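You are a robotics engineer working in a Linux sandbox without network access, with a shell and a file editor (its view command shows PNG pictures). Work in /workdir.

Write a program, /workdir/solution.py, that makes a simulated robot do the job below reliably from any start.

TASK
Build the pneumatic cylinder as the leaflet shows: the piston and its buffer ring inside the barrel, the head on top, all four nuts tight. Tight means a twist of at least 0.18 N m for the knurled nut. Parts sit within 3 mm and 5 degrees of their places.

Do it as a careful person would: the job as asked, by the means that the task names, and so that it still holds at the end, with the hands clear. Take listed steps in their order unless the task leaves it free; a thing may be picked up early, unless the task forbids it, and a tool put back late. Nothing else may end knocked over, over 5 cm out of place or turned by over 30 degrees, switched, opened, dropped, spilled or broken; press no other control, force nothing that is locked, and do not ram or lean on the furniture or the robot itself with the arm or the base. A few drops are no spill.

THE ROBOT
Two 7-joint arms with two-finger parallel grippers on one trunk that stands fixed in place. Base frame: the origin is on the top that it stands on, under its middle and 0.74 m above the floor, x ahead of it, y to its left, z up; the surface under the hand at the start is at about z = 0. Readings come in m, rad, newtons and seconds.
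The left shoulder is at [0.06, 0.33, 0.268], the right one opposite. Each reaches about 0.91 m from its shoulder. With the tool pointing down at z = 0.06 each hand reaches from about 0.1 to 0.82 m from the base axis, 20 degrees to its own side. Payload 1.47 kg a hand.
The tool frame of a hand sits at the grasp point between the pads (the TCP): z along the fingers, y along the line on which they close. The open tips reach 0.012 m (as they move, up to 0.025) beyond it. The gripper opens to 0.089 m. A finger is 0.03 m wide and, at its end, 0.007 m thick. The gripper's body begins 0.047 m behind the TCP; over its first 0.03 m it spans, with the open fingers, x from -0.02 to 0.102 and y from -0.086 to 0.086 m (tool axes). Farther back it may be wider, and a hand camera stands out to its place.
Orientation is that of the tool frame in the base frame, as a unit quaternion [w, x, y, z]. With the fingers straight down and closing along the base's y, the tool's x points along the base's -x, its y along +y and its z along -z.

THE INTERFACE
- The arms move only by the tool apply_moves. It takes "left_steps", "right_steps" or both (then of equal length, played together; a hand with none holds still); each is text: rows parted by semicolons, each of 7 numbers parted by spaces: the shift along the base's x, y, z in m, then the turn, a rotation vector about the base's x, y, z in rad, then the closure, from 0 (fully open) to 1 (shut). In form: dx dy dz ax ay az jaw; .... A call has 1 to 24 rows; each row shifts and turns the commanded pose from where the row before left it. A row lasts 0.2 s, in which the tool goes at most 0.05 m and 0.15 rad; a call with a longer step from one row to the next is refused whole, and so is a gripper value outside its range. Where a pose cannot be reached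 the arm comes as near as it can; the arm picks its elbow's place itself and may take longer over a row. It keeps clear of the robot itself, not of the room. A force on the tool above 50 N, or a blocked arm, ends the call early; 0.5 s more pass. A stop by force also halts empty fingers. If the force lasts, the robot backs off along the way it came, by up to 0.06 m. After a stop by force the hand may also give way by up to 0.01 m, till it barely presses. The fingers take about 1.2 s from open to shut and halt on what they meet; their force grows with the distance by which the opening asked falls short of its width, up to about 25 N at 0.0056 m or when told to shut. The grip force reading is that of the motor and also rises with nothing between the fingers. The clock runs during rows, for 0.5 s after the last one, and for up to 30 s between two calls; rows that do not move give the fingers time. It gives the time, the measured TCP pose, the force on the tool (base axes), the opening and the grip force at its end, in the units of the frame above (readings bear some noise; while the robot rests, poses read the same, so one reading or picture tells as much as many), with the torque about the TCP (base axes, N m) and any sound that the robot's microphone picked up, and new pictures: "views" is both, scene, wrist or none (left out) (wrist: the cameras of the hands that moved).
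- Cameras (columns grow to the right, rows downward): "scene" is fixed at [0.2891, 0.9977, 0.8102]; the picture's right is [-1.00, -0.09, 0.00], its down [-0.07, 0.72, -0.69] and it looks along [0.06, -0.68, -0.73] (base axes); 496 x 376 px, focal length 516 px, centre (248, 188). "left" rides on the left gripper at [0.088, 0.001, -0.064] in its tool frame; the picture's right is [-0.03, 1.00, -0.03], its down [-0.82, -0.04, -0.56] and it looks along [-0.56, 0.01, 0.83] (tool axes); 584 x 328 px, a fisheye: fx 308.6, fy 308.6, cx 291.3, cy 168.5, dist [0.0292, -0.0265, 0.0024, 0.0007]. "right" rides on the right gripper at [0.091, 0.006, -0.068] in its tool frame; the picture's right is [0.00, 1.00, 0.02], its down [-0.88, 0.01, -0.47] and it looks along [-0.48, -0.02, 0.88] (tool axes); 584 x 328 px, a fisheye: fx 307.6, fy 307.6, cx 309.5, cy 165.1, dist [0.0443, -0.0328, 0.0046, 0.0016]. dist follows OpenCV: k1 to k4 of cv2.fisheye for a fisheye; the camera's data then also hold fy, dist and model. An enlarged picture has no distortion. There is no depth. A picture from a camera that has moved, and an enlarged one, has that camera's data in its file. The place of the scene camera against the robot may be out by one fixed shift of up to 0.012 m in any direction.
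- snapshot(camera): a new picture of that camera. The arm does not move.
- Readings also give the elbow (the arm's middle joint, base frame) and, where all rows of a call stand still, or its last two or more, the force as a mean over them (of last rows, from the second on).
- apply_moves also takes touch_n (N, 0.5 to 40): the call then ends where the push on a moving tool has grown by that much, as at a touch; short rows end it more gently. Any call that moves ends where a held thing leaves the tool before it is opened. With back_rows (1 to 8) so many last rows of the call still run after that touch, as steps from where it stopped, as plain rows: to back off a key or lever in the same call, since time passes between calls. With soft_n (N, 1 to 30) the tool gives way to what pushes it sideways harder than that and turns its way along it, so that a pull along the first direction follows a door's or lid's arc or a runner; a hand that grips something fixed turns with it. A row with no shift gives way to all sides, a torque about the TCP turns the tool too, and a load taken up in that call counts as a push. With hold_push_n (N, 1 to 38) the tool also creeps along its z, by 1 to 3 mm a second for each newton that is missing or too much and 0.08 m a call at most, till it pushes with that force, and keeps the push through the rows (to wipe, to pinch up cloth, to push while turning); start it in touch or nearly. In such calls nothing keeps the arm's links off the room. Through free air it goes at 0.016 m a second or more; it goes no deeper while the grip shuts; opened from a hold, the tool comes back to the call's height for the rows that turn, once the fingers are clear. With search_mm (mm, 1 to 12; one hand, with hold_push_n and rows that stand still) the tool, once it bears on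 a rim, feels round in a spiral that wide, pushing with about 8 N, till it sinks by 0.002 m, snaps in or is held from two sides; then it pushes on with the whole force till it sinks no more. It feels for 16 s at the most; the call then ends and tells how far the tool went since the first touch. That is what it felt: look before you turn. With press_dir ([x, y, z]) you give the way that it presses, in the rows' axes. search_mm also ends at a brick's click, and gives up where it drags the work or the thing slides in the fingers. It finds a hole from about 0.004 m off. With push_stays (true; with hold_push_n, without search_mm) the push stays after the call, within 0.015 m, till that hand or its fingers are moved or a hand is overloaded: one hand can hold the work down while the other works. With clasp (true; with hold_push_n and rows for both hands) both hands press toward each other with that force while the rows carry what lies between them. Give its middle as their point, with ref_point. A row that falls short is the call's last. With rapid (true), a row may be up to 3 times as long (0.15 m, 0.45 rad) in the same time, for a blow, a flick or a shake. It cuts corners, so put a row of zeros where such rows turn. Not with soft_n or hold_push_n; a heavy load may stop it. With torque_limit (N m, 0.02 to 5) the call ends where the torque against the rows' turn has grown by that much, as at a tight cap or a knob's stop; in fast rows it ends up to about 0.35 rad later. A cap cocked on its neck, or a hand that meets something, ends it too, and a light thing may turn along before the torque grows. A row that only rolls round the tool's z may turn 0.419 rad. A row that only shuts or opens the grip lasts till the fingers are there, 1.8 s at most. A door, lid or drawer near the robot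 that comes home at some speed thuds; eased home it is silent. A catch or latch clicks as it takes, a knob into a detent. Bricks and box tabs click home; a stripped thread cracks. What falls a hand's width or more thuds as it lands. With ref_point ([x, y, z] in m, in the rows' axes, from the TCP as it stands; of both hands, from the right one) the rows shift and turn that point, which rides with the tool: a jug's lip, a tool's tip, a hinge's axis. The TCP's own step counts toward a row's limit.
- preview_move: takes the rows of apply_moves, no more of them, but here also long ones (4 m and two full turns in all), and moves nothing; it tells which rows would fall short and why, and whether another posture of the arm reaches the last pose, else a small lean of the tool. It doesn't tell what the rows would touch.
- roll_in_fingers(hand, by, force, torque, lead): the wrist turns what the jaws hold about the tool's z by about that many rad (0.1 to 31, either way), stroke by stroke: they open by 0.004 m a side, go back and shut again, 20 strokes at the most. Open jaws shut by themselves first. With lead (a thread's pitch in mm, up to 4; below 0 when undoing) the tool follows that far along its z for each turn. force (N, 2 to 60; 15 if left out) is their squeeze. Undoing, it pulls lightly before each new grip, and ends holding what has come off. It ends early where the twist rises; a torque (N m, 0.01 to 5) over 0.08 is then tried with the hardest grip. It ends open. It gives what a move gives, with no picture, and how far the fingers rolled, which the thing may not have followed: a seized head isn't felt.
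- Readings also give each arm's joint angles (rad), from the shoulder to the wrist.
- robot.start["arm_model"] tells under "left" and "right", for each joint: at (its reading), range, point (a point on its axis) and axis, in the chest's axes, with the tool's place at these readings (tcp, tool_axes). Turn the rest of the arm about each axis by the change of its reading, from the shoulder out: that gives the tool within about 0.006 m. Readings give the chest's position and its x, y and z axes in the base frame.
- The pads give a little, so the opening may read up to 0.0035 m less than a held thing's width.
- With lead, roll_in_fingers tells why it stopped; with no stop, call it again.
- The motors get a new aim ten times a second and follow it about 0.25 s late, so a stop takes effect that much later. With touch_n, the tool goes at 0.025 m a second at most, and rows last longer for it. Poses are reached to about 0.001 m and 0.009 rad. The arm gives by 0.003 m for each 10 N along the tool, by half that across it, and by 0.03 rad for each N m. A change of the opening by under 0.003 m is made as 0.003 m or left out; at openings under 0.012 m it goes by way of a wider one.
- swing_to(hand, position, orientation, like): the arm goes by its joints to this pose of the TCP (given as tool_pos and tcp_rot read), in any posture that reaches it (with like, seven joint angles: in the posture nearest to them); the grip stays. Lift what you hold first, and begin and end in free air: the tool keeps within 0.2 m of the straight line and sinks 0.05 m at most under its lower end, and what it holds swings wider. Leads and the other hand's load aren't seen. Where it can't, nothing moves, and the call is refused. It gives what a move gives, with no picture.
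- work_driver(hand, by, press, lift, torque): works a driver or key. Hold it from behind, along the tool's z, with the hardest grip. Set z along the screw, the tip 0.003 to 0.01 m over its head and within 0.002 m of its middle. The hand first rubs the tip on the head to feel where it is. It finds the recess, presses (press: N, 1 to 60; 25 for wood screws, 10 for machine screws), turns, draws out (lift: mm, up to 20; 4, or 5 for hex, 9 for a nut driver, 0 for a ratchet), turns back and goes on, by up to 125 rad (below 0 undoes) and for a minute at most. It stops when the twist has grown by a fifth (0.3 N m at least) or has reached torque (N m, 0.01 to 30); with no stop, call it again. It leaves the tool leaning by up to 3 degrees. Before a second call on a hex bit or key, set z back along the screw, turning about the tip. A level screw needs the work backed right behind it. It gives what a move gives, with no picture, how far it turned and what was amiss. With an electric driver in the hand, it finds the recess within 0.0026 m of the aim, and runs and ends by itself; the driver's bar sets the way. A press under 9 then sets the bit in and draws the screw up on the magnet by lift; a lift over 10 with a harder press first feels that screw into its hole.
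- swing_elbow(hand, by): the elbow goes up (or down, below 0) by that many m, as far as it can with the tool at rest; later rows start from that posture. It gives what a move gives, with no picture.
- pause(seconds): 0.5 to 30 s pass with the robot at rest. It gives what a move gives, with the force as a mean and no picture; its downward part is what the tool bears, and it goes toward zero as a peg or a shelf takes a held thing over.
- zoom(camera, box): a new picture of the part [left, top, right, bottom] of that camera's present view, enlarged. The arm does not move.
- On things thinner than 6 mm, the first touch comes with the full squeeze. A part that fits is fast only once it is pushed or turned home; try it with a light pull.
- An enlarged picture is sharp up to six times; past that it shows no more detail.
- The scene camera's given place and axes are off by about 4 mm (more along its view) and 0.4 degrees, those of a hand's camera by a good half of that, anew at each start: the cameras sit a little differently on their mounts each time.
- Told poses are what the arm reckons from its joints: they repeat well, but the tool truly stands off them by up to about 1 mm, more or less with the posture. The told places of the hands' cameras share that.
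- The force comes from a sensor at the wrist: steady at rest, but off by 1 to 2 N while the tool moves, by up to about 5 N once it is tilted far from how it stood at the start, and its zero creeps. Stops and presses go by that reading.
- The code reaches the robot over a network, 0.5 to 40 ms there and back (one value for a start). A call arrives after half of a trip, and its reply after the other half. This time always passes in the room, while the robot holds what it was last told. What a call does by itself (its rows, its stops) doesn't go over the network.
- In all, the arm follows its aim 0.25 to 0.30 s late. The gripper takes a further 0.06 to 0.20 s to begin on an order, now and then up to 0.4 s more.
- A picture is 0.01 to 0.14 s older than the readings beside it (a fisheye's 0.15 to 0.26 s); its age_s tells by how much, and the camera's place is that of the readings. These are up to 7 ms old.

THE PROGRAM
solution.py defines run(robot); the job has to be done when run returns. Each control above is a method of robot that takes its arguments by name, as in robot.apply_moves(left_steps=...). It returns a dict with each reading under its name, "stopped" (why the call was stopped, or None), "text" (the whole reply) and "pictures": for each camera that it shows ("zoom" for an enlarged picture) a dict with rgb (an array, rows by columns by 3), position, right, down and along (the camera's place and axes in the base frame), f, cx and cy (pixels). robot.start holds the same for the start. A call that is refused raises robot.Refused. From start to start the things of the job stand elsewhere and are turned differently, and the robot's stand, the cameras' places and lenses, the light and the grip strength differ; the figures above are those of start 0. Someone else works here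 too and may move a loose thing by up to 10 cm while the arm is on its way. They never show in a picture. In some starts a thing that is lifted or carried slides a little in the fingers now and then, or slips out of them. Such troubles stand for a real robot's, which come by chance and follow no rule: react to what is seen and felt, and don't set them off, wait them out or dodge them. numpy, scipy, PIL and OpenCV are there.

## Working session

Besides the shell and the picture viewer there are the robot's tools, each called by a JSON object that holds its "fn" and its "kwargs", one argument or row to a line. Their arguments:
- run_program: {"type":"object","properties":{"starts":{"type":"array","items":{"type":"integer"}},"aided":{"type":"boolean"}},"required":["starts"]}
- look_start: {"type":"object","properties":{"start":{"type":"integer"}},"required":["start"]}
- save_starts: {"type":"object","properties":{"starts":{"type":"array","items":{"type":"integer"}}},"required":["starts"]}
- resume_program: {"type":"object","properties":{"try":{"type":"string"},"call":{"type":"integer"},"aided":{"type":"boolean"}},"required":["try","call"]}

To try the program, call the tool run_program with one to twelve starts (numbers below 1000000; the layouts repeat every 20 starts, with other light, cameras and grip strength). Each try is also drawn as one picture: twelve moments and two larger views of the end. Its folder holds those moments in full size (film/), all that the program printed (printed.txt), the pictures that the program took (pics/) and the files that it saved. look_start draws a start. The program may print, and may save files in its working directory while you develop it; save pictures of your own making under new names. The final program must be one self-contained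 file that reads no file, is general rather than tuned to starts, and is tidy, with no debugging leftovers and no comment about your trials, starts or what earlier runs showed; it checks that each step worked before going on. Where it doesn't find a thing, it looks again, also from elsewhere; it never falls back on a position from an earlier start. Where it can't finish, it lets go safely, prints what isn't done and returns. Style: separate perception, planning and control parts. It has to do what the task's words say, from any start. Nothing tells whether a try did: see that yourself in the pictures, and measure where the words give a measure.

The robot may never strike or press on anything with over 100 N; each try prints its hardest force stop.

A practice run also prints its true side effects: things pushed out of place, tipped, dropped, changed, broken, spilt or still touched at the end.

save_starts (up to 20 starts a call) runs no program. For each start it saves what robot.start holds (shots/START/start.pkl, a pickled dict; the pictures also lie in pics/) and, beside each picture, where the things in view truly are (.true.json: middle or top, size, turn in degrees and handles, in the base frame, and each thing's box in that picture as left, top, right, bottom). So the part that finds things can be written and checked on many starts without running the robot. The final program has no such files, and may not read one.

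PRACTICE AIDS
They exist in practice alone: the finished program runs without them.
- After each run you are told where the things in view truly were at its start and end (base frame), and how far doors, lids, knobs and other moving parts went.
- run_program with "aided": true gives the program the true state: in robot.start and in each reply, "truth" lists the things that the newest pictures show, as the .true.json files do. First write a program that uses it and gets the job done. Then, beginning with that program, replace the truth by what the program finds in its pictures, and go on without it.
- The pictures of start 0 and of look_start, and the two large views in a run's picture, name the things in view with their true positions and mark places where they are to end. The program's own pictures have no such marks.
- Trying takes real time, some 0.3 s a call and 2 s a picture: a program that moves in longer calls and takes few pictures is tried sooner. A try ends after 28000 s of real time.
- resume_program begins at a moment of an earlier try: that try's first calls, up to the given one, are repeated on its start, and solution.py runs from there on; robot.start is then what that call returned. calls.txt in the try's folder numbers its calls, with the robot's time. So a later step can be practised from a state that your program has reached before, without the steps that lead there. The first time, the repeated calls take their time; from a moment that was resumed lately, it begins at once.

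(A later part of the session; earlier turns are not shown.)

View /tmp/m.png

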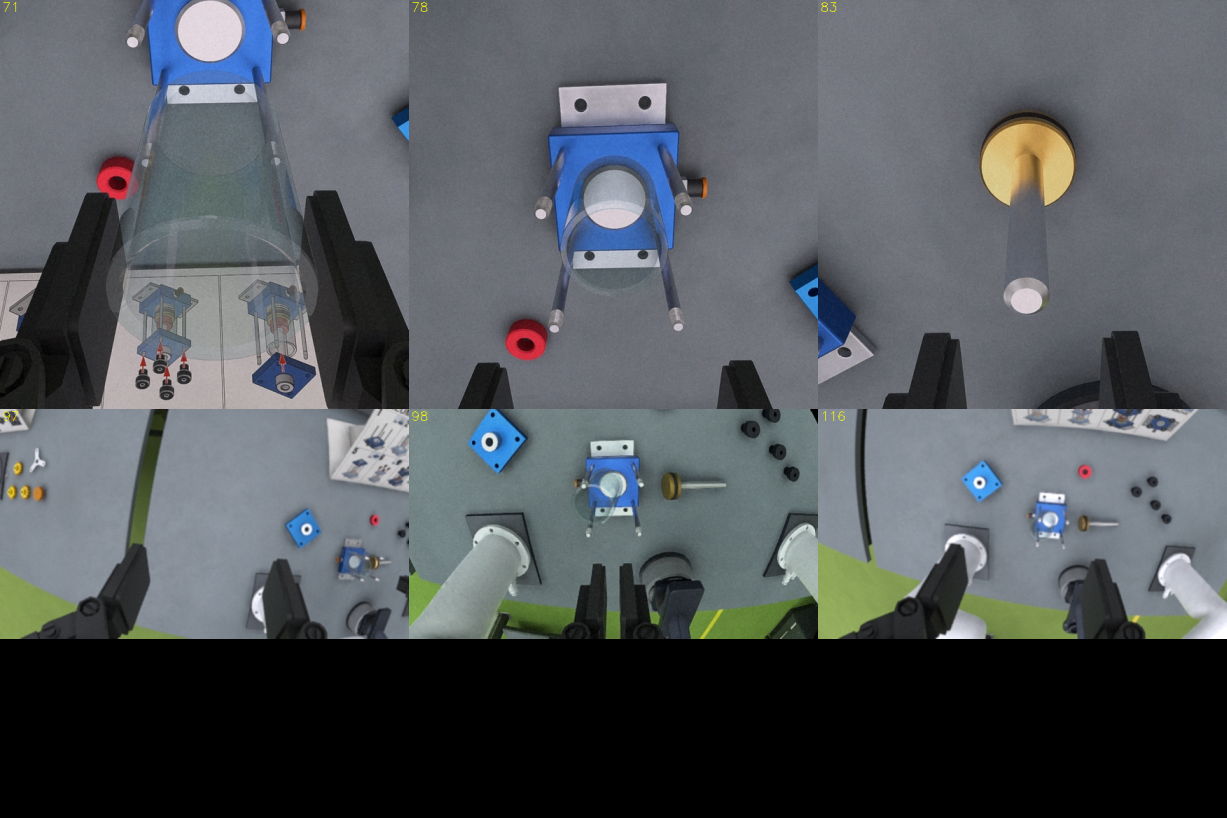

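```bash
cd /workdir; wc -l dev/src/*.py; cat dev/src/a_geometry.py dev/src/b_models.py
```

```text
  207 dev/src/a_geometry.py
  167 dev/src/b_models.py
  239 dev/src/c_vision.py
  293 dev/src/d_search.py
  248 dev/src/e_planning.py
  185 dev/src/f_control.py
  379 dev/src/g_job.py
 1718 total
"""Builds the pneumatic cylinder: barrel, piston, buffer ring, head and four tight nuts.

The file has five parts: geometry and models, perception, planning, control, and the job.
Lengths are in metres and angles in radians, except in the part drawings (millimetres).
"""
import itertools
from collections import namedtuple
from functools import cached_property, lru_cache

import cv2
import numpy as np
from scipy.ndimage import maximum_filter1d
from scipy.spatial.transform import Rotation

# ======================================================================================
# Geometry
# ======================================================================================

MM = 1e-3
X, Y, Z = np.eye(3)


def rotation(vector):
    return cv2.Rodrigues(np.asarray(vector, float))[0]


def rotation_vector(matrix):
    return Rotation.from_matrix(matrix).as_rotvec()


def norm(vectors):
    return np.sqrt(np.square(vectors).sum(-1))


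def unit(vectors):
    return vectors / np.maximum(norm(vectors), 1e-12)[..., None]


def wrap(angle, period=2 * np.pi):
    return (angle + period / 2) % period - period / 2


def bearing(vector):
    return np.arctan2(vector[..., 1], vector[..., 0])


def level(angle):
    """The horizontal unit vector with this bearing."""
    return np.stack([np.cos(angle), np.sin(angle), 0 * angle], -1)


def swing(source, target):
    """The shortest rotation that takes one unit vector to another."""
    axis = np.cross(source, target)
    return rotation(unit(axis) * np.arctan2(norm(axis), source @ target))


class Pose:
    """A rigid placement; calling it maps points from its frame to the parent frame."""

    def __init__(self, p=(0, 0, 0), R=None):
        self.p = np.asarray(p, float)
        self.R = np.eye(3) if R is None else R

    def __call__(self, points):
        return np.asarray(points) @ self.R.T + self.p

    def __matmul__(self, other):
        return Pose(self(other.p), self.R @ other.R)

    def local(self, points):
        return (points - self.p) @ self.R

    def inverse(self):
        return Pose(-self.p @ self.R, self.R.T)

    def shifted(self, offset):
        return Pose(self.p + offset, self.R)

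    def turned(self, matrix, pivot):
        return Pose(pivot + matrix @ (self.p - pivot), matrix @ self.R)

    @property
    def axis(self):
        return self.R[:, 2]


def slab_span(origin, rays, half):
    """Where rays enter and leave the space between two parallel planes."""
    inverse = 1 / np.where(abs(rays) < 1e-9, 1e-9, rays)
    return -origin * inverse - half * abs(inverse), -origin * inverse + half * abs(inverse)


def tube_span(origin, rays, radius):
    """Where rays enter and leave an endless cylinder round the z axis."""
    square = np.maximum(rays[:, 0] ** 2 + rays[:, 1] ** 2, 1e-12)
    middle = -(rays[:, :2] @ origin[:2]) / square
    spread = middle ** 2 - (origin[:2] @ origin[:2] - radius ** 2) / square
    half = np.sign(spread) * np.sqrt(abs(spread))
    return middle - half, middle + half


class Solid:
    """A box, or a cylinder along its own z that may have a bore."""

    def __init__(self, pose, half, paint=None, is_round=False, bore=0.0):
        self.pose, self.half = pose, np.asarray(half, float)
        self.paint, self.is_round, self.bore = paint, is_round, bore

    def placed(self, pose, scale=1.0):
        return Solid(pose @ Pose(self.pose.p * scale, self.pose.R), self.half * scale,
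                     self.paint, self.is_round, self.bore * scale)

    def distance(self, points):
        """Signed distance of points from the surface, with the bore filled in."""
        local = self.pose.local(points)
        if self.is_round:
            excess = np.stack([np.hypot(local[..., 0], local[..., 1]), abs(local[..., 2])], -1)
            excess = excess - self.half[1:]
        else:
            excess = abs(local) - self.half
        return norm(np.maximum(excess, 0)) + np.minimum(excess.max(-1), 0)

    def hit(self, eye, rays):
        """The rays that meet the solid, how far they go, and how much the surface faces up.

        The wall of the bore is given as facing down, since little light gets there.
        """
        origin, rays = self.pose.local(eye), rays @ self.pose.R
        spans = [slab_span(origin[2], rays[:, 2], self.half[2])]
        if self.is_round:
            spans.append(tube_span(origin, rays, self.half[0]))
        else:
            spans += [slab_span(origin[k], rays[:, k], self.half[k]) for k in (1, 0)]
        entries, exits = np.array(spans).transpose(1, 0, 2)
        near, far = entries.max(0), exits.min(0)
        index = np.flatnonzero((near < far) & (near > 0))
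        near, far, rays, face = near[index], far[index], rays[index], entries[:, index].argmax(0)
        up = self.pose.R[2]
        facing = -np.sign(rays[np.arange(len(index)), 2 - face]) * up[2 - face]
        if self.is_round:
            radial = (origin[:2] + near[:, None] * rays[:, :2]) / self.half[0]
            facing = np.where(face == 0, facing, radial @ up[:2])
        if self.bore:
            opens, closes = tube_span(origin, rays, self.bore)
            within = (opens < near) & (near < closes)
            near, facing = np.where(within, closes, near), np.where(within, -1.0, facing)
        solid = near < far
        return index[solid], near[solid], facing[solid]

    def outline(self, eye, spacing):
        """Points along the edges and the contour as seen from the eye, with their tangents."""
        curves, lines = [], []
        if self.is_round:
            for radius, end in itertools.product(filter(None, (self.half[0], self.bore)), (-1, 1)):
                count = int(np.clip(2 * np.pi * radius / spacing, 12, 80))
                angles = np.arange(count) * 2 * np.pi / count
                curves.append((radius * level(angles) + end * self.half[2] * Z,
                               level(angles + np.pi / 2)))
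            origin = self.pose.local(eye)
            if norm(origin[:2]) > self.half[0]:
                graze = np.arccos(self.half[0] / norm(origin[:2]))
                lines = [(self.half[0] * level(bearing(origin) + side * graze), 2)
                         for side in (-1, 1)]
        else:
            lines = [(np.insert(signs, k, 0) * self.half, k)
                     for k in range(3) for signs in itertools.product((-1, 1), repeat=2)]
        for middle, k in lines:
            count = int(min(2 * self.half[k] / spacing + 0.5, 40))
            along = np.tile(np.eye(3)[k], (count, 1))
            steps = (2 * np.arange(count) + 1 - count) / max(count, 1) * self.half[k]
            curves.append((middle + along * steps[:, None], along))
        points, tangents = (np.concatenate(column) for column in zip(*curves))
        return self.pose(points), tangents @ self.pose.R.T

    def surface(self, spacing):
        """Points spread over the outer surface."""
        axes = [np.linspace(-1, 1, int(np.ceil(2 * half / spacing)) + 1) for half in self.half]
        if self.is_round:
            axes[:2] = [np.linspace(-1, 1, max(len(axes[0]), 4) | 1)] * 2
        grid = np.stack(np.meshgrid(*axes), -1).reshape(-1, 3)
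        grid = grid[abs(grid).max(1) == 1]
        if self.is_round:
            grid[:, :2] = unit(grid[:, :2]) * abs(grid[:, :2]).max(1, keepdims=True)
        return self.pose(grid * self.half)


def box(xs, ys, zs, paint=None):
    """A box between the given bounds, in millimetres."""
    low, high = np.sort([xs, ys, zs]).T * MM
    return Solid(Pose((low + high) / 2), (high - low) / 2, paint)


def disc(radius, zs, paint=None, bore=0.0, at=(0, 0)):
    """An upright cylinder between two heights, in millimetres."""
    return Solid(Pose(np.array([*at, np.mean(zs)]) * MM),
                 np.array([radius, radius, np.ptp(zs) / 2]) * MM, paint, True, bore * MM)


def strut(start, end, radius, paint=None):
    """A cylinder between two points, in metres."""
    start, end = np.asarray(start, float), np.asarray(end, float)
    axis = unit(end - start) * (1 if end[2] >= start[2] else -1)
    return Solid(Pose((start + end) / 2, swing(Z, axis)), (radius, radius, norm(end - start) / 2),
                 paint, True)


# ======================================================================================
# Models of the parts, the bench and the robot
# ======================================================================================

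# A paint is a colour facing up and a colour facing sideways, as multiples of the bench's RGB.
BLUE = np.array([[0.50, 0.92, 1.35], [0.32, 0.52, 0.78]])
BRASS = np.array([[1.70, 1.38, 0.60], [0.95, 0.70, 0.32]])
RED = np.array([[1.30, 0.45, 0.40], [0.95, 0.30, 0.25]])
BLACK = np.array([[0.40, 0.40, 0.40], [0.28, 0.28, 0.28]])
METAL = np.array([[1.60, 1.52, 1.45], [0.85, 0.85, 0.85]])
BEVEL = np.array([[0.95, 0.92, 0.88], [0.85, 0.85, 0.85]])
PAPER = np.array([[1.25, 1.15, 1.08], [1.20, 1.10, 1.03]])
GLASS = np.array([[0.70, 0.88, 0.84], [0.40, 0.58, 0.53]])
GLASS_COVER = 0.4

CORNERS = np.array([(1, 1), (-1, 1), (-1, -1), (1, -1)])
ROD_PLACES = 27.0 * CORNERS
ROD_TOP = 111.3

# The parts at nominal size, each upright with its foot at the origin.
SHAPES = {
    "base": [box((-36, 36), (-36, 36), (0, 22), BLUE),
             box((-58, 58), (-29.7, 29.7), (0, 5), METAL),
             box((-8, 8), (-55, 55), (3, 19)),
             disc(19.6, (22, 26), BEVEL), disc(17.6, (26, 28), METAL),
             *[disc(3.5, (5, 5.02), BLACK, at=place) for place in CORNERS * (48, 18)],
             *[disc(3, (22, ROD_TOP - 1), BEVEL, at=place) for place in ROD_PLACES],
             *[disc(2, (ROD_TOP - 1, ROD_TOP), METAL, at=place) for place in ROD_PLACES]],
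    "barrel": [disc(24, (0, 70), GLASS, bore=20.5)],
    "piston": [disc(19.6, (0, 5), BRASS), disc(19.6, (5, 11), BLACK),
               disc(19.6, (11, 14.8), BRASS[[1, 1]]), disc(18.3, (14.8, 16), BRASS),
               disc(6, (16, 102), BEVEL), disc(4, (102, 104), METAL)],
    "ring": [disc(15, (0.6, 13.4), RED, bore=6.6)],
    "head": [disc(19.6, (0, 5)), box((-36, 36), (-36, 36), (5, 17), BLUE),
             *[disc(3.7, (17, 17.02), BLACK * 0.6, at=place) for place in ROD_PLACES],
             disc(14, (17, 30), np.array([BEVEL[0], BLUE[0] * 0.85]), bore=6.5),
             disc(13, (30, 31), METAL, bore=6.8)],
    "nut": [disc(8, (0, 14), BLACK, bore=3.4), disc(12.8, (14, 24.6), BLACK, bore=3.6)],
    "leaflet": [box((-210, 210), (0, 192), (0, 5), PAPER),
                box((-210, 210), (0, 3), (0, 299), PAPER).placed(
                    Pose(6 * MM * Z, rotation(-np.pi / 6 * X))),
                *[box((x - 3, x + 3), (150, 192), (0, 220)) for x in (-147, 147)]],
}
# Where the parts sit in the base's frame, in the leaflet's order.
SEATS = (("barrel", (0, 0, 22)), ("piston", (0, 0, 28)), ("ring", (0, 0, 44)), ("head", (0, 0, 87)),
         *(("nut", (x, y, 104)) for x, y in ROD_PLACES))
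# The bench's back rail, in the frame of the leaflet, which stands roughly parallel to it.
RAIL = [box((-900, 900), (0, 500), (0, 105)).placed(Pose(0.21 * Y, rotation(skew * Z)))
        for skew in (-0.14, 0.14)]
# The stand between the arms, and the arms' columns, in the base frame.
TRUNK = [disc(52, (0, 55)), box((-95, 75), (-32, 32), (55, 110)),
         strut((0, 0, 0.1), (-0.2, 0, 0.7), 0.028),
         *[solid for y in (330, -330) for solid in (
             disc(64, (0, 15), at=(60, y)), disc(52, (15, 190), at=(60, y)),
             box((-20, 140), (y - 72, y + 72), (-9, 1)))]]
SIDES = {"left": 1, "right": -1}
SHOULDERS = {hand: np.array([0.06, 0.33 * side, 0.268]) for hand, side in SIDES.items()}
UPPER_ARM, FOREARM, HAND_LENGTH, WRIST_OFFSET = 0.2977, 0.351, 0.247, 0.076
FULL_GAP = 0.089


@lru_cache(None)
def drawing(kind, fitted):
    """The solids of a shape with the parts that are fitted to it, and points on their surface."""
    solids = SHAPES[kind] + [solid.placed(Pose(np.array(place) * MM))
                             for part, place in fitted for solid in SHAPES[part]]
    return solids, np.concatenate([solid.surface(0.014) for solid in solids])


class Thing:
    """One of the SHAPES at a pose and a scale; the base also lists its filled SEATS."""

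    def __init__(self, kind, pose, scale, fitted=()):
        self.kind, self.pose, self.scale, self.fitted = kind, pose, scale, fitted
        self.shape, hull = drawing(kind, fitted)
        self.points = pose(hull * scale)
        self.centre = pose((hull.min(0) + hull.max(0)) / 2 * scale)
        self.radius = norm(self.points - self.centre).max()
        self.tilt = np.arccos(np.clip(pose.axis[2], -1, 1))

    def at(self, pose, scale=None):
        return Thing(self.kind, pose, scale or self.scale, self.fitted)

    def shifted(self, offset):
        return self.at(self.pose.shifted(offset))

    def resting_on(self, height):
        return self.shifted((height - self.points[:, 2].min()) * Z)

    def point(self, x=0.0, y=0.0, z=0.0):
        """A point of the drawing, in the frame that the thing stands in."""
        return self.pose(np.array([x, y, z]) * MM * self.scale)

    def seated(self, seat):
        """The part of a seat, as it sits on this base."""
        return Thing(seat[0], Pose(self.point(*seat[1]), self.pose.R), self.scale)

    @cached_property
    def solids(self):
        return [solid.placed(self.pose, self.scale) for solid in self.shape]


def solids_of(things):
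    return [solid for thing in things for solid in thing.solids]


def fingertip(gap):
    """How far the tips reach beyond the TCP; the fingers swing on parallel links."""
    return np.sqrt(0.055 ** 2 - (0.0355 - (FULL_GAP - gap) / 2) ** 2) - 0.030


def finger_solids(gap):
    """Boxes round both fingers and their links, in the tool frame."""
    tip, inner = fingertip(gap) / MM, gap / 2 / MM
    return [box((-half, half), (side * (inner + near), side * min(inner + far, 87)),
                (tip - top, tip - foot))
            for side in (1, -1) for half, near, far, top, foot in (
                (13.5, 0, 7, 3, 0), (16.5, 0, 7, 42, 3), (9.5, 7, 12.5, 42, 4),
                (14, 1, 20, 56, 35), (13, 10, 32, 65, 44 + 0.16 * inner),
                (8, 20, 50, 95, 52 + 0.4 * inner))]


def hand_solids(gap):
    """The whole gripper with its camera and the last link of the arm, in the tool frame."""
    return finger_solids(gap) + [
        box((-25, 34), (-52, 52), (-80, -46)), box((-38, 41), (-52, 52), (-175, -80)),
        box((-57, -38), (-25, 25), (-118, -78)), disc(40, (-275, -175)),
        box((78, 114), (-20, 20), (-100, -61)), strut((0.04, 0, -0.12), (0.085, 0, -0.088), 0.008)]


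def pad_solids(gap):
    """The exact outline of the fingers' ends, with their rounded corners, in the tool frame."""
    tip, inner, paint = fingertip(gap) / MM, gap / 2 / MM, BLACK[[1, 1]]
    solids = []
    for side in (1, -1):
        for half, near, far, end, corner in ((14.9, 0.3, 2.6, tip - 1.15, 3.7),
                                             (16.4, 2.6, 6.9, tip + 0.8, 6.15)):
            ys = side * (inner + near), side * (inner + far)
            solids += [box((-half, half), ys, (tip - 36, end - corner), paint),
                       box((corner - half, half - corner), ys, (tip - 36, end), paint)]
            solids += [strut(*[np.array([x, y, end - corner]) * MM for y in ys], corner * MM, paint)
                       for x in (corner - half, half - corner)]
        solids += [box((-half, half), (side * (inner + near), side * (inner + 14)), (tip - 60, end))
                   for half, near, end in ((18, -1, tip - 28), (10, 7, tip))]
    return solids


def arm_joints(hand, places, axes):
    """Roughly where the elbow and the wrist are, for tool places and tool axes."""
    shoulder = SHOULDERS[hand]
    flange = places - HAND_LENGTH * axes
    outward = level(bearing(flange - shoulder))
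    wrist = flange - WRIST_OFFSET * unit(outward - (outward * axes).sum(-1, keepdims=True) * axes)
    span = np.clip(norm(wrist - shoulder), 0.06, UPPER_ARM + FOREARM - MM)[..., None]
    line = unit(wrist - shoulder)
    along = (span ** 2 + UPPER_ARM ** 2 - FOREARM ** 2) / (2 * span)
    above = unit(np.cross(line, np.cross(Z, outward)))
    return shoulder + along * line + np.sqrt(UPPER_ARM ** 2 - along ** 2) * above, wrist


def link_solids(hand, pose):
    elbow, wrist = arm_joints(hand, pose.p, pose.axis)
    chain = [SHOULDERS[hand] - 0.1 * Z, SHOULDERS[hand], elbow, wrist, pose(-HAND_LENGTH * Z)]
    return [strut(start - 0.04 * unit(end - start), end + 0.04 * unit(end - start), radius)
            for start, end, radius in zip(chain, chain[1:], (0.085, 0.075, 0.07, 0.05))]
```

```bash
cd /workdir; cat dev/src/c_vision.py
```

```text
# ======================================================================================
# Perception
# ======================================================================================

# Brightness and two colour differences; colour counts for more, as shading doesn't change it.
FEATURES = np.array([[1 / 3, 1 / 3, 1 / 3], [1.2, 0, -1.2], [-0.75, 1.5, -0.75]], np.float32)
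TINTS = ("blue", "red", "brass", "dark", "bright", "glass")


def ramp(values, zero, one):
    return np.clip((values - zero) / (one - zero), 0, 1)


def chroma(colour):
    """Logarithms of red over green and of blue over green."""
    red, green, blue = np.moveaxis(np.log(colour + 0.05), -1, 0)
    return red - green, blue - green


def tints(colour):
    """How well colours, relative to the bench's, fit each of the TINTS."""
    red, blue = chroma(colour)
    light = colour.mean(-1)
    grey = ramp(np.hypot(red, blue), 0.35, 0.2)
    return np.stack([
        ramp(blue - red, 0.25, 0.55),
        ramp(red + 0.5 * np.minimum(blue, 0), 0.3, 0.55),
        ramp(-blue, 0.17, 0.35) * ramp(red, 0.0, 0.06) * ramp(red, 0.7, 0.5),
        ramp(light, 0.7, 0.5) * grey,
        ramp(light, 1.1, 1.4) * grey * 0.7,
        ramp(-red, 0.015, 0.05) * ramp(-red, 0.25, 0.15) * ramp(abs(blue + 0.02), 0.1, 0.05)
        * ramp(light, 0.45, 0.6)], -1).astype(np.float32)


def render(eye, rays, solids):
    """Depth and expected colour along rays; the colour is NaN where the paint isn't known."""
    depth, colour = np.full(len(rays), np.inf), np.ones((len(rays), 3))
    for solid in sorted(solids, key=lambda solid: solid.paint is GLASS):
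        offset = solid.pose.p - eye
        clear = offset @ offset - solid.half @ solid.half
        aimed = np.flatnonzero(rays @ offset > (np.sqrt(clear) if clear > 0 else -np.inf))
        if not len(aimed):
            continue
        index, reach, facing = solid.hit(eye, rays[aimed])
        front = reach < depth[aimed[index]]
        index, reach, facing = aimed[index[front]], reach[front], facing[front, None]
        shade = np.nan
        if solid.paint is not None:
            lit, dim = solid.paint
            shade = dim + np.where(facing > 0, lit - dim, -0.5 * dim) * facing ** 2
        if solid.paint is GLASS:
            colour[index] += GLASS_COVER * (np.maximum(shade, dim) - colour[index])
        else:
            depth[index], colour[index] = reach, shade
    return depth, colour


def sample(image, pixels):
    """Interpolated values of an image at a 2D array of pixel positions; zero outside."""
    values = cv2.remap(image, (pixels - 0.5).astype(np.float32), None, cv2.INTER_LINEAR)
    return values.reshape(pixels.shape[:2] + image.shape[2:])


class Camera:
    """A pinhole or fisheye camera whose pose has the axes right, down and along."""

    def __init__(self, data, pose):
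        self.pose, self.focal = pose, data["f"]
        self.middle = np.array([data["cx"], data["cy"]])
        self.size = np.array(data["rgb"].shape[1::-1])
        self.distortion = data.get("dist")

    def bend(self, angle):
        if self.distortion is None:
            return np.tan(np.minimum(angle, 1.5))
        return angle * np.polyval([*self.distortion[::-1], 1], np.minimum(angle, 1.5) ** 2)

    def project(self, points):
        local = self.pose.local(points)
        angle = np.arctan2(norm(local[..., :2]), local[..., 2])
        return self.middle + self.focal * unit(local[..., :2]) * self.bend(angle)[..., None]

    def rays(self, pixels):
        offset = (pixels - self.middle) / self.focal
        table = np.linspace(0, 1.4, 300)
        angle = np.interp(norm(offset), self.bend(table), table)[..., None]
        return np.concatenate([unit(offset) * np.sin(angle), np.cos(angle)], -1) @ self.pose.R.T

    def frames(self, points, border=3):
        pixels = self.project(points)
        return ((pixels > border) & (pixels < self.size - border)).all(-1)


def told_pose(data):
    left, _, right = np.linalg.svd(np.stack([data["right"], data["down"], data["along"]], 1))
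    return Pose(data["position"], left @ right)


class Picture(Camera):
    """A picture, with the solids of the robot that may stand in its way."""

    def __init__(self, data, pose, robot_solids):
        super().__init__(data, pose)
        self.rgb, self.robot_solids = data["rgb"], robot_solids
        self.blurred = {}

    def open_share(self, solids, stride=4):
        """An image that is 1 where none of the solids, nor the robot, is in view, else 0."""
        columns, rows = self.size // stride
        pixels = (np.stack(np.meshgrid(np.arange(columns), np.arange(rows)), -1) + 0.5) * stride
        depth, _ = render(self.pose.p, self.rays(pixels).reshape(-1, 3), solids + self.robot_solids)
        free = cv2.erode(np.isinf(depth).reshape(rows, columns).astype(np.float32), None)
        return cv2.resize(free, tuple(map(int, self.size)))

    @cached_property
    def colour(self):
        """The picture divided by the colour of the bench, which is its commonest grey."""
        rgb = cv2.GaussianBlur(self.rgb.astype(np.float32), (0, 0), 0.8)
        logs = np.log(rgb[::5, ::5][self.open_share([], 8)[::5, ::5] > 0.5] + 1)
        greys = logs[(np.ptp(logs, axis=1) < 0.42) & (logs.mean(1) > 4.0)]
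        if len(greys) < 50:
            return rgb / 130
        spread = np.column_stack([greys.mean(1) / 0.25, np.diff(greys, axis=1) / 0.03])
        trials = spread[::len(spread) // 50]
        near = norm(spread - trials[:, None]) < 1
        coolness = 0.03 * trials[:, 1:].sum(1)
        return rgb / np.exp(greys[near[np.argmax(near.sum(1) * np.exp(10 * coolness))]].mean(0))

    @cached_property
    def tints(self):
        return tints(cv2.GaussianBlur(self.colour, (0, 0), 0.8))

    @cached_property
    def bare(self):
        """Where the picture shows the bench itself."""
        return ramp(np.hypot(*chroma(self.colour)), 0.08, 0.04) * ramp(self.colour.mean(-1), 0.4, 0.55)

    def features(self, blur):
        if blur not in self.blurred:
            image = self.colour @ FEATURES.T
            self.blurred[blur] = cv2.GaussianBlur(image, (0, 0), blur) if blur else image
        return self.blurred[blur]


class EdgeMatch:
    """The visible edges of some solids, each matched to the nearest fitting step in a picture."""

    def __init__(self, picture, solids, others, reach):
        eye = picture.pose.p
        extent = max(norm(solid.half) for solid in solids)
        outlines = [solid.outline(eye, extent / 18) for solid in solids if solid.paint is not None]
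        points, tangents = (np.concatenate(column) for column in zip(*outlines))
        across = unit(np.cross(points - eye, tangents)) * 0.15 * MM
        depth, colour = render(eye, unit(np.concatenate([points + across, points - across]) - eye),
                               solids + others + picture.robot_solids)
        steps = np.subtract(*np.split(colour, 2)) @ FEATURES.T
        keep = ((np.maximum(*np.split(depth, 2)) > norm(points - eye) - MM)
                & (norm(np.nan_to_num(steps)) > 0.08) & picture.frames(points))
        self.eye, self.points = eye, points[keep]
        self.pixel = norm(solids[0].pose.p - eye) / picture.focal
        self.worth = np.minimum(norm(steps[keep]) / 0.4, 1)
        self.normals, self.strength = np.zeros((0, 3)), np.zeros(0)
        if keep.any():
            pixels, self.strength = self.search(picture, tangents[keep], across[keep], steps[keep],
                                                max(reach / self.pixel, 2.5))
            self.normals = unit(np.cross(picture.rays(pixels), tangents[keep]))

    def search(self, picture, tangents, across, steps, reach):
        pixels = picture.project(self.points)
        along = unit(picture.project(self.points + 0.1 * MM * tangents) - pixels)
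        normal = along[:, ::-1] * (1, -1)
        normal *= np.sign(((picture.project(self.points + across) - pixels) * normal).sum(1))[:, None]
        pitch = max(reach / 10, 0.5)
        half = int(reach / pitch) + 1
        offsets = np.arange(-half - 3, half + 4) * pitch
        line = pixels[:, None] + normal[:, None] * offsets[:, None]
        image = picture.features(int(pitch))
        profile = sum(sample(image, line + along[:, None] * k * (pitch + 1)) for k in (-1, 0, 1)) / 3
        profile = (profile * (steps / np.square(steps).sum(1)[:, None])[:, None]).sum(2)
        rise = (profile[:, 6:] + profile[:, 5:-1] - profile[:, 1:-5] - profile[:, :-6]) / 2
        before, here, after, offsets = rise[:, :-2], rise[:, 1:-1], rise[:, 2:], offsets[4:-4]
        strength = ramp(here, 0.08, 0.4) * ramp(here, 5, 3) * (here >= before) * (here > after)
        best = np.arange(len(pixels)), np.argmax(
            strength * np.sqrt(np.clip(here, 0, 1)) * np.exp(-0.5 * (offsets / reach) ** 2), 1)
        shift = (after - before)[best] / np.maximum(2 * (2 * here - before - after)[best], 1e-6)
        found = offsets[best[1]] + pitch * np.clip(shift, -0.5, 0.5)
        return pixels + normal * found[:, None], strength[best]

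    @property
    def misses(self):
        return ((self.points - self.eye) * self.normals).sum(1)

    @property
    def support(self):
        return self.worth @ (self.strength * ramp(abs(self.misses) / (0.3 * MM + self.pixel), 1.6, 0.8))


def freedom(shift, turn=(0, 0, 0), grow=0.0, axes=None):
    """The expected size of a fit's shifts and turns along the axes, and of its growth."""
    matrix = np.diag([*shift, *turn, grow])
    if axes is not None:
        matrix[:3], matrix[3:6] = axes @ matrix[:3], axes @ matrix[3:6]
    return matrix


def align(shape, pose, scale, pivot, pictures, others, play, reaches):
    """Fits a shape to the edges in the pictures.

    Gives its pose, its scale and the share of its edges that the pictures bear out.
    """
    total = np.zeros(7)
    for reach in reaches:
        solids = [solid.placed(pose, scale) for solid in shape]
        matches = [EdgeMatch(picture, solids, others, reach) for picture in pictures]
        points, normals, misses, weights, noise = (np.concatenate(column) for column in zip(*[
            (match.points, match.normals, match.misses, match.strength * match.worth,
             np.full(len(match.points), max(reach / 5, 0.4 * match.pixel))) for match in matches]))
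        slopes = np.column_stack([normals, np.cross(points - pivot, normals),
                                  ((points - pose.p) * normals).sum(1)]) @ play
        change = np.zeros(7)
        for _ in range(6):
            trust = 0.3 * weights / (noise ** 2 + (misses + slopes @ change) ** 2)
            change = -np.linalg.solve(slopes.T * trust @ slopes + np.eye(7),
                                      slopes.T @ (trust * misses) + total)
        total, move = total + change, play @ change
        pose = pose.turned(rotation(move[3:6]), pivot).shifted(move[:3])
        scale, pivot = scale * (1 + move[6]), pivot + move[:3]
    worth = sum(match.worth.sum() for match in matches)
    return pose, scale, sum(match.support for match in matches) / (worth + 5)


def refine(thing, pictures, others, play, reach=0.004, pivot=None):
    """The thing fitted to the pictures from a close guess, and how good the fit is."""
    pose, scale, quality = align(thing.shape, thing.pose, thing.scale,
                                 thing.centre if pivot is None else pivot, pictures, others, play,
                                 [*np.geomspace(reach, 0.8 * MM, 4), 0.8 * MM])
    return thing.at(pose, scale), quality
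```

```bash
cd /workdir; cat dev/src/d_search.py
```

```text
def mounting(told, pictures, gap):
    """The camera's true pose on the hand, from pictures of the fingers, and how good it is."""
    pose, _, quality = align(pad_solids(gap), Pose(), 1.0, told.p, pictures, [],
                             freedom((2 * MM,) * 3, (0.003,) * 3),
                             np.array([8, 6, 4, 2, 1, 0.6, 0.6]) * MM)
    return pose.inverse() @ told, quality


def plane_grid(xs, ys, cell):
    x, y = np.meshgrid(np.arange(*xs, cell), np.arange(*ys, cell), indexing="ij")
    return np.stack([x, y, 0 * x], -1)


def find_leaflet(pictures, bench):
    """The standing leaflet: the pose at which its board covers paper, not bench, in all views."""
    cell = 0.008
    grid = plane_grid((-0.2, 1.2), (-0.9, 0.9), cell)
    board = SHAPES["leaflet"][1]
    rungs = board.pose(np.linspace(-0.95, 0.8, 6)[:, None] * board.half[2] * Z)
    layers = np.zeros((len(rungs), *grid.shape[:2]), np.float32)
    for picture in pictures:
        red, blue = chroma(picture.colour)
        plain = ramp(np.hypot(red, blue), 0.35, 0.25) * ramp(picture.colour.mean(-1), 0.4, 0.6)
        paper = plain * (2 * ramp(red - blue, 0.03, 0.09) - 1) - ramp(-blue, 0.4, 0.6)
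        paper = cv2.GaussianBlur(paper * picture.open_share([]), (0, 0), 2)
        layers += [sample(paper, picture.project(grid + (bench + z) * Z)) for z in rungs[:, 2]]
    probes = [(k, x, rung[1], weight) for k, rung in enumerate(rungs) for x, weight
              in [(-0.225, -2), (0.225, -2), *((x, 1) for x in np.linspace(-0.2, 0.2, 7))]]
    probes += [(0, x, y, weight) for x in np.linspace(-0.2, 0.2, 7)
               for y, weight in ((-0.015, -2), (0.08, 1), (0.16, 1))]
    margin = 40
    rows, columns = np.array(grid.shape[:2]) - 2 * margin

    def fit(scale):
        best = -np.inf, None
        for yaw in np.radians(np.arange(-180, 1, 3)):
            turn, score = rotation(yaw * Z), 0
            for k, x, y, weight in probes:
                i, j = margin + np.round(turn[:2, :2] @ (x * scale, y) / cell).astype(int)
                score = score + weight * layers[k, i:i + rows, j:j + columns]
            if score.max() > best[0]:
                i, j = np.unravel_index(score.argmax(), score.shape)
                best = score.max(), Pose(grid[i + margin, j + margin] + bench * Z, turn)
        leaflet = Thing("leaflet", best[1], scale)
        for reach in (0.02, 0.01):
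            leaflet, quality = refine(leaflet, pictures, [],
                                      freedom((0.01, 0.01, 0.005), (0, 0, 0.05), 0.04), reach)
        return leaflet, quality

    return max(map(fit, np.linspace(0.91, 1.09, 5)), key=lambda entry: entry[1])


# For each part: its tint, the height and radius of a patch of that tint (mm), and the
# tilts at which it can rest, with the turn after which it then looks the same (degrees).
LOOKS = {
    "base": ("blue", 18, 42, [(0, 180)]),
    "head": ("blue", 15, 42, [(0, 90), (180, 90), (90, 360), (147.5, 360)]),
    "piston": ("brass", 15, 18, [(0, 0), (99, 360)]),
    "ring": ("red", 11, 15, [(0, 0), (90, 180)]),
    "nut": ("dark", 17, 13, [(0, 0), (180, 0), (90, 360), (70.5, 360)]),
    "barrel": ("glass", 32, 26, [(0, 0), (90, 180)]),
}
COUNTS = {kind: 4 if kind == "nut" else 1 for kind in LOOKS}
PLAUSIBLE, CERTAIN = 0.5, 0.78


def marker_height(part):
    """The height of the part's patch of tint; on a closed cylinder that is the head."""
    return 100 if SEATS[3] in part.fitted else LOOKS[part.kind][1]


def spots(part, pictures, masks, grid):
    """Places on the grid where a patch of the part's tint stands out from the bench, best first."""
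    tint, _, radius, _ = LOOKS[part.kind]
    grid = grid + marker_height(part) * MM * Z
    seen, tinted, bare = sum(
        np.array([sample(mask * layer, picture.project(grid))
                  for layer in (1, picture.tints[..., TINTS.index(tint)], picture.bare)])
        for picture, mask in zip(pictures, masks))
    radius = radius * MM * part.scale / (grid[1, 0, 0] - grid[0, 0, 0])
    span = np.arange(-int(2.8 * radius), int(2.8 * radius) + 1)
    distance = np.hypot(*np.meshgrid(span, span)) / radius

    def share(layer, near, far):
        zone = ((distance >= near) & (distance < far)).astype(np.float32)
        return cv2.filter2D(layer, -1, zone) / (cv2.filter2D(seen, -1, zone) + zone.sum() / 4)

    response = share(tinted, 0, 1) - 0.7 * share(tinted, 1.35, 1.8)
    response *= ramp(share(bare, 1.5, 2.8), 0.15, 0.4)
    peaks = (response > 0.12) & (response == cv2.dilate(response, (distance < 1.2).astype(np.uint8)))
    return grid[peaks][np.argsort(-response[peaks])]


class Patch:
    """The tints that a picture shows round a point, on a small grid of rays, to try poses on."""

    def __init__(self, picture, centre, radius, reach, others, cells=20):
        self.eye, self.cell = picture.pose.p, radius / cells
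        self.slack = int(np.ceil(reach / self.cell))
        self.axes = (swing(picture.pose.axis, unit(centre - self.eye)) @ picture.pose.R)[:, :2].T
        span = np.arange(-cells - self.slack, cells + self.slack + 1) * self.cell
        points = centre + np.stack(np.meshgrid(span, span), -1) @ self.axes
        depth, colour = render(self.eye, unit(points - self.eye).reshape(-1, 3),
                               others + picture.robot_solids)
        self.inner = (slice(self.slack, self.slack + 2 * cells + 1),) * 2
        self.rays = unit(points[self.inner] - self.eye)
        self.seen = sample(picture.tints, picture.project(points))
        unknown = np.isnan(colour[:, 0]) | (depth < norm(centre - self.eye))
        self.open = (picture.frames(points) & ~unknown.reshape(points.shape[:2])).astype(np.float32)
        self.behind = tints(np.nan_to_num(colour, nan=1.0)).reshape(self.seen.shape)
        self.baseline = self.open * (self.behind * (2 * self.seen - self.behind)).sum(-1)
        self.seen *= self.open[..., None]

    def expected(self, thing):
        _, colour = render(self.eye, self.rays.reshape(-1, 3), thing.solids)
        colour = np.nan_to_num(colour, nan=1.0).reshape(self.rays.shape)
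        return tints(colour), (colour != 1).any(-1).astype(np.float32)

    def best_shift(self, thing):
        """How much of the patch the thing explains at best, and its shift across the view."""
        expected, cover = self.expected(thing)
        pairs = [(self.open, -np.square(expected).sum(-1)), (self.baseline, -cover)]
        pairs += [(self.seen[..., k], 2 * expected[..., k])
                  for k in range(len(TINTS)) if expected[..., k].any()]
        gain = sum(cv2.matchTemplate(image, template, cv2.TM_CCORR) for image, template in pairs)
        _, best, _, place = cv2.minMaxLoc(gain)
        return best, (np.array(place) - self.slack) * self.cell @ self.axes

    def overlap(self, thing):
        """Areas of the thing's tint: seen where expected, either of the two, in view, in all."""
        expected, cover = self.expected(thing)
        k = TINTS.index(LOOKS[thing.kind][0])
        visible = expected[..., k] * self.open[self.inner]
        rim = cv2.dilate(cover, None, iterations=4) * (self.behind[self.inner][..., k] < 0.3)
        seen = self.seen[self.inner][..., k] * np.maximum(cover, rim)
        return np.sum([np.minimum(seen, visible), np.maximum(seen, visible), visible,
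                       expected[..., k]], (1, 2)) + 1e-6


def tint_match(thing, pictures, others):
    """How well the thing's tint is where it should be, and how many views' worth can be seen."""
    shared, either, visible, whole = sum(
        Patch(picture, thing.centre, 1.2 * thing.radius, 0, others).overlap(thing)
        for picture in pictures)
    return shared / (either + 0.03 * whole), visible / whole * len(pictures)


def confirm(thing, pictures, others, reach=0.004, grow=0.0):
    """A resting thing fitted from a close guess, and how well edges and tints bear it out."""
    rock = 0.02 if thing.tilt > 0.1 else 0
    play = freedom((0.005, 0.005, 0.4 * MM + 0.1 * grow), (rock, rock, 0.15), grow)
    thing, quality = refine(thing, pictures, others, play, reach)
    return thing, np.sqrt(quality * tint_match(thing, pictures, others)[0])


def recognise(part, spot, pictures, others, bench, grow=0.0):
    """The resting pose of a part near a spot that fits the pictures best, and how well."""
    best = part, 0.0
    for tilt, period in LOOKS[part.kind][3]:
        guesses = []
        for yaw in np.radians(np.arange(0, period or 1, 10 if part.radius > 0.03 else 20)):
            guess = part.at(Pose(R=rotation(yaw * Z) @ rotation(np.radians(tilt) * Y)))
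            guesses.append(guess.shifted(spot - guess.point(z=marker_height(part))).resting_on(bench))
        centre = np.mean([guess.centre for guess in guesses], 0)
        radius = part.radius + norm(guesses[0].centre - centre)
        patch = Patch(pictures[0], centre, radius, 0.008 + part.radius / 4, others,
                      int(np.clip(radius / (2.5 * MM), 14, 32)))
        (_, shift), guess = max(((patch.best_shift(guess), guess) for guess in guesses),
                                key=lambda entry: entry[0][0])
        ray = centre + shift - patch.eye
        thing, score = confirm(guess.shifted(shift - ray * shift[2] / ray[2]), pictures, others,
                               0.003 + part.radius / 20, grow)
        if score > best[1] + (0.04 if tilt and best[0].tilt < 0.1 else 0):
            best = thing, score
        if best[1] > CERTAIN:
            break
    return best


def clear_views(place, pictures, masks):
    """The few pictures that show a place best."""
    ring = place + 0.025 * level(np.arange(8) * np.pi / 4)
    merits = [sample(mask, picture.project(ring[None])).mean() ** 2 / norm(place - picture.pose.p)
              for picture, mask in zip(pictures, masks)]
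    return [pictures[k] for k in np.argsort(merits)[::-1][:3] if merits[k] >= 0.4 * max(merits)]


def locate_held(thing, tool, grip_point, picture, others):
    """A held thing as it is now: it may have slid and swung between the pads."""
    play = freedom((0.004, 0.4 * MM, 0.004), (0.004, 0.12, 0.08), axes=tool.R)
    best = refine(thing, [picture], others, play, 0.002, grip_point)
    if best[1] < 0.7:
        patch = Patch(picture, thing.centre, 1.3 * thing.radius, 0.014, others, 28)
        for angle in np.radians([0, -10, 10, -22, 22]):
            guess = thing.at(thing.pose.turned(rotation(angle * tool.R[:, 1]), grip_point))
            shift = patch.best_shift(guess)[1]
            guess = guess.shifted(shift - (shift @ tool.R[:, 1]) * tool.R[:, 1])
            fit = refine(guess, [picture], others, play, 0.003, grip_point)
            if fit[1] > best[1] + 0.03:
                best = fit
    return best


class Scene:
    """What is known of the bench: its height, the leaflet, and the parts that are not in a hand."""

    def __init__(self):
        self.bench, self.scale, self.sized = 0.0, 1.0, False
        self.leaflet = None
        self.things = []
        self.fitted = ()
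        self.in_hand = None

    @property
    def furniture(self):
        if not self.leaflet:
            return []
        solids = self.leaflet.solids + [solid.placed(self.leaflet.pose) for solid in RAIL]
        return [Solid(solid.pose, solid.half + 0.004) for solid in solids]

    @property
    def base(self):
        return next(iter(self.of_kind("base")), None)

    def of_kind(self, kind):
        return [thing for thing in self.things if thing.kind == kind]

    def missing(self, kind):
        elsewhere = [part for part, _ in self.fitted] + [self.in_hand]
        return COUNTS[kind] - len(self.of_kind(kind)) - elsewhere.count(kind)

    def surroundings(self, thing=None):
        return self.furniture + solids_of(other for other in self.things if other is not thing)

    def replace(self, old, new):
        self.things = [thing for thing in self.things if thing is not old] + ([new] if new else [])
        return new

    def fit_part(self, seat):
        self.fitted += (seat,)
        self.replace(self.base, Thing("base", self.base.pose, self.scale, self.fitted))

    def gauge(self, pictures, reach):
        """Takes the bench's height and the kit's size from several views of the base."""
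        base, quality = refine(self.base, pictures, self.surroundings(self.base),
                               freedom((0.005,) * 3, (0, 0, 0.05), 0.03), reach)
        if quality > PLAUSIBLE:
            self.replace(self.base, base)
            self.bench, self.scale, self.sized = base.pose.p[2], base.scale, True
            self.things = [thing.at(thing.pose, self.scale).resting_on(self.bench)
                           for thing in self.things]
        return quality > PLAUSIBLE

    def update(self, pictures, keep=None):
        """Checks the known things that the pictures show, and looks for those that are missing."""
        masks = [picture.open_share(self.furniture) for picture in pictures]
        for thing in [thing for thing in self.things if thing is not keep]:
            self.replace(thing, self.recheck(thing, clear_views(thing.centre, pictures, masks)))
        for kind in COUNTS:
            if self.missing(kind):
                self.search(kind, pictures, masks)
            if self.base and not self.sized:
                self.gauge(pictures, 0.005)

    def recheck(self, thing, views):
        others = self.surroundings(thing)
        match, visible = tint_match(thing, views, others)
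        if visible < 0.7 or norm(thing.centre - views[0].pose.p) > 0.6:
            return thing
        if match < 0.12:
            return None
        found, score = confirm(thing, views, others)
        if score < PLAUSIBLE + 0.1:
            found, score = recognise(thing, thing.point(z=marker_height(thing)), views, others,
                                     self.bench)
        return found if score > PLAUSIBLE else thing

    def search(self, kind, pictures, masks):
        part = Thing(kind, Pose(), self.scale, self.fitted if kind == "base" else ())
        grid = plane_grid((-0.12, 0.85), (-0.85, 0.85), 0.004) + self.bench * Z
        known = [thing for thing in self.things if LOOKS[thing.kind][0] == LOOKS[kind][0]]
        places = [spot for spot in spots(part, pictures, masks, grid)
                  if all(norm((spot - thing.centre)[:2]) > 0.02 for thing in known)]
        finds = [recognise(part, spot, clear_views(spot, pictures, masks), self.surroundings(),
                           self.bench, 0.0 if self.sized else 0.05)
                 for spot in places[:self.missing(kind) + 3]]
        for thing, score in sorted(finds, key=lambda entry: -entry[1]):
            overlaps = any(solid.distance(thing.points).min() < -0.005
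                           for solid in solids_of(self.things))
            if self.missing(kind) and not overlaps and score > PLAUSIBLE + 0.1 * (thing.tilt > 0.1):
                self.things.append(thing)
```

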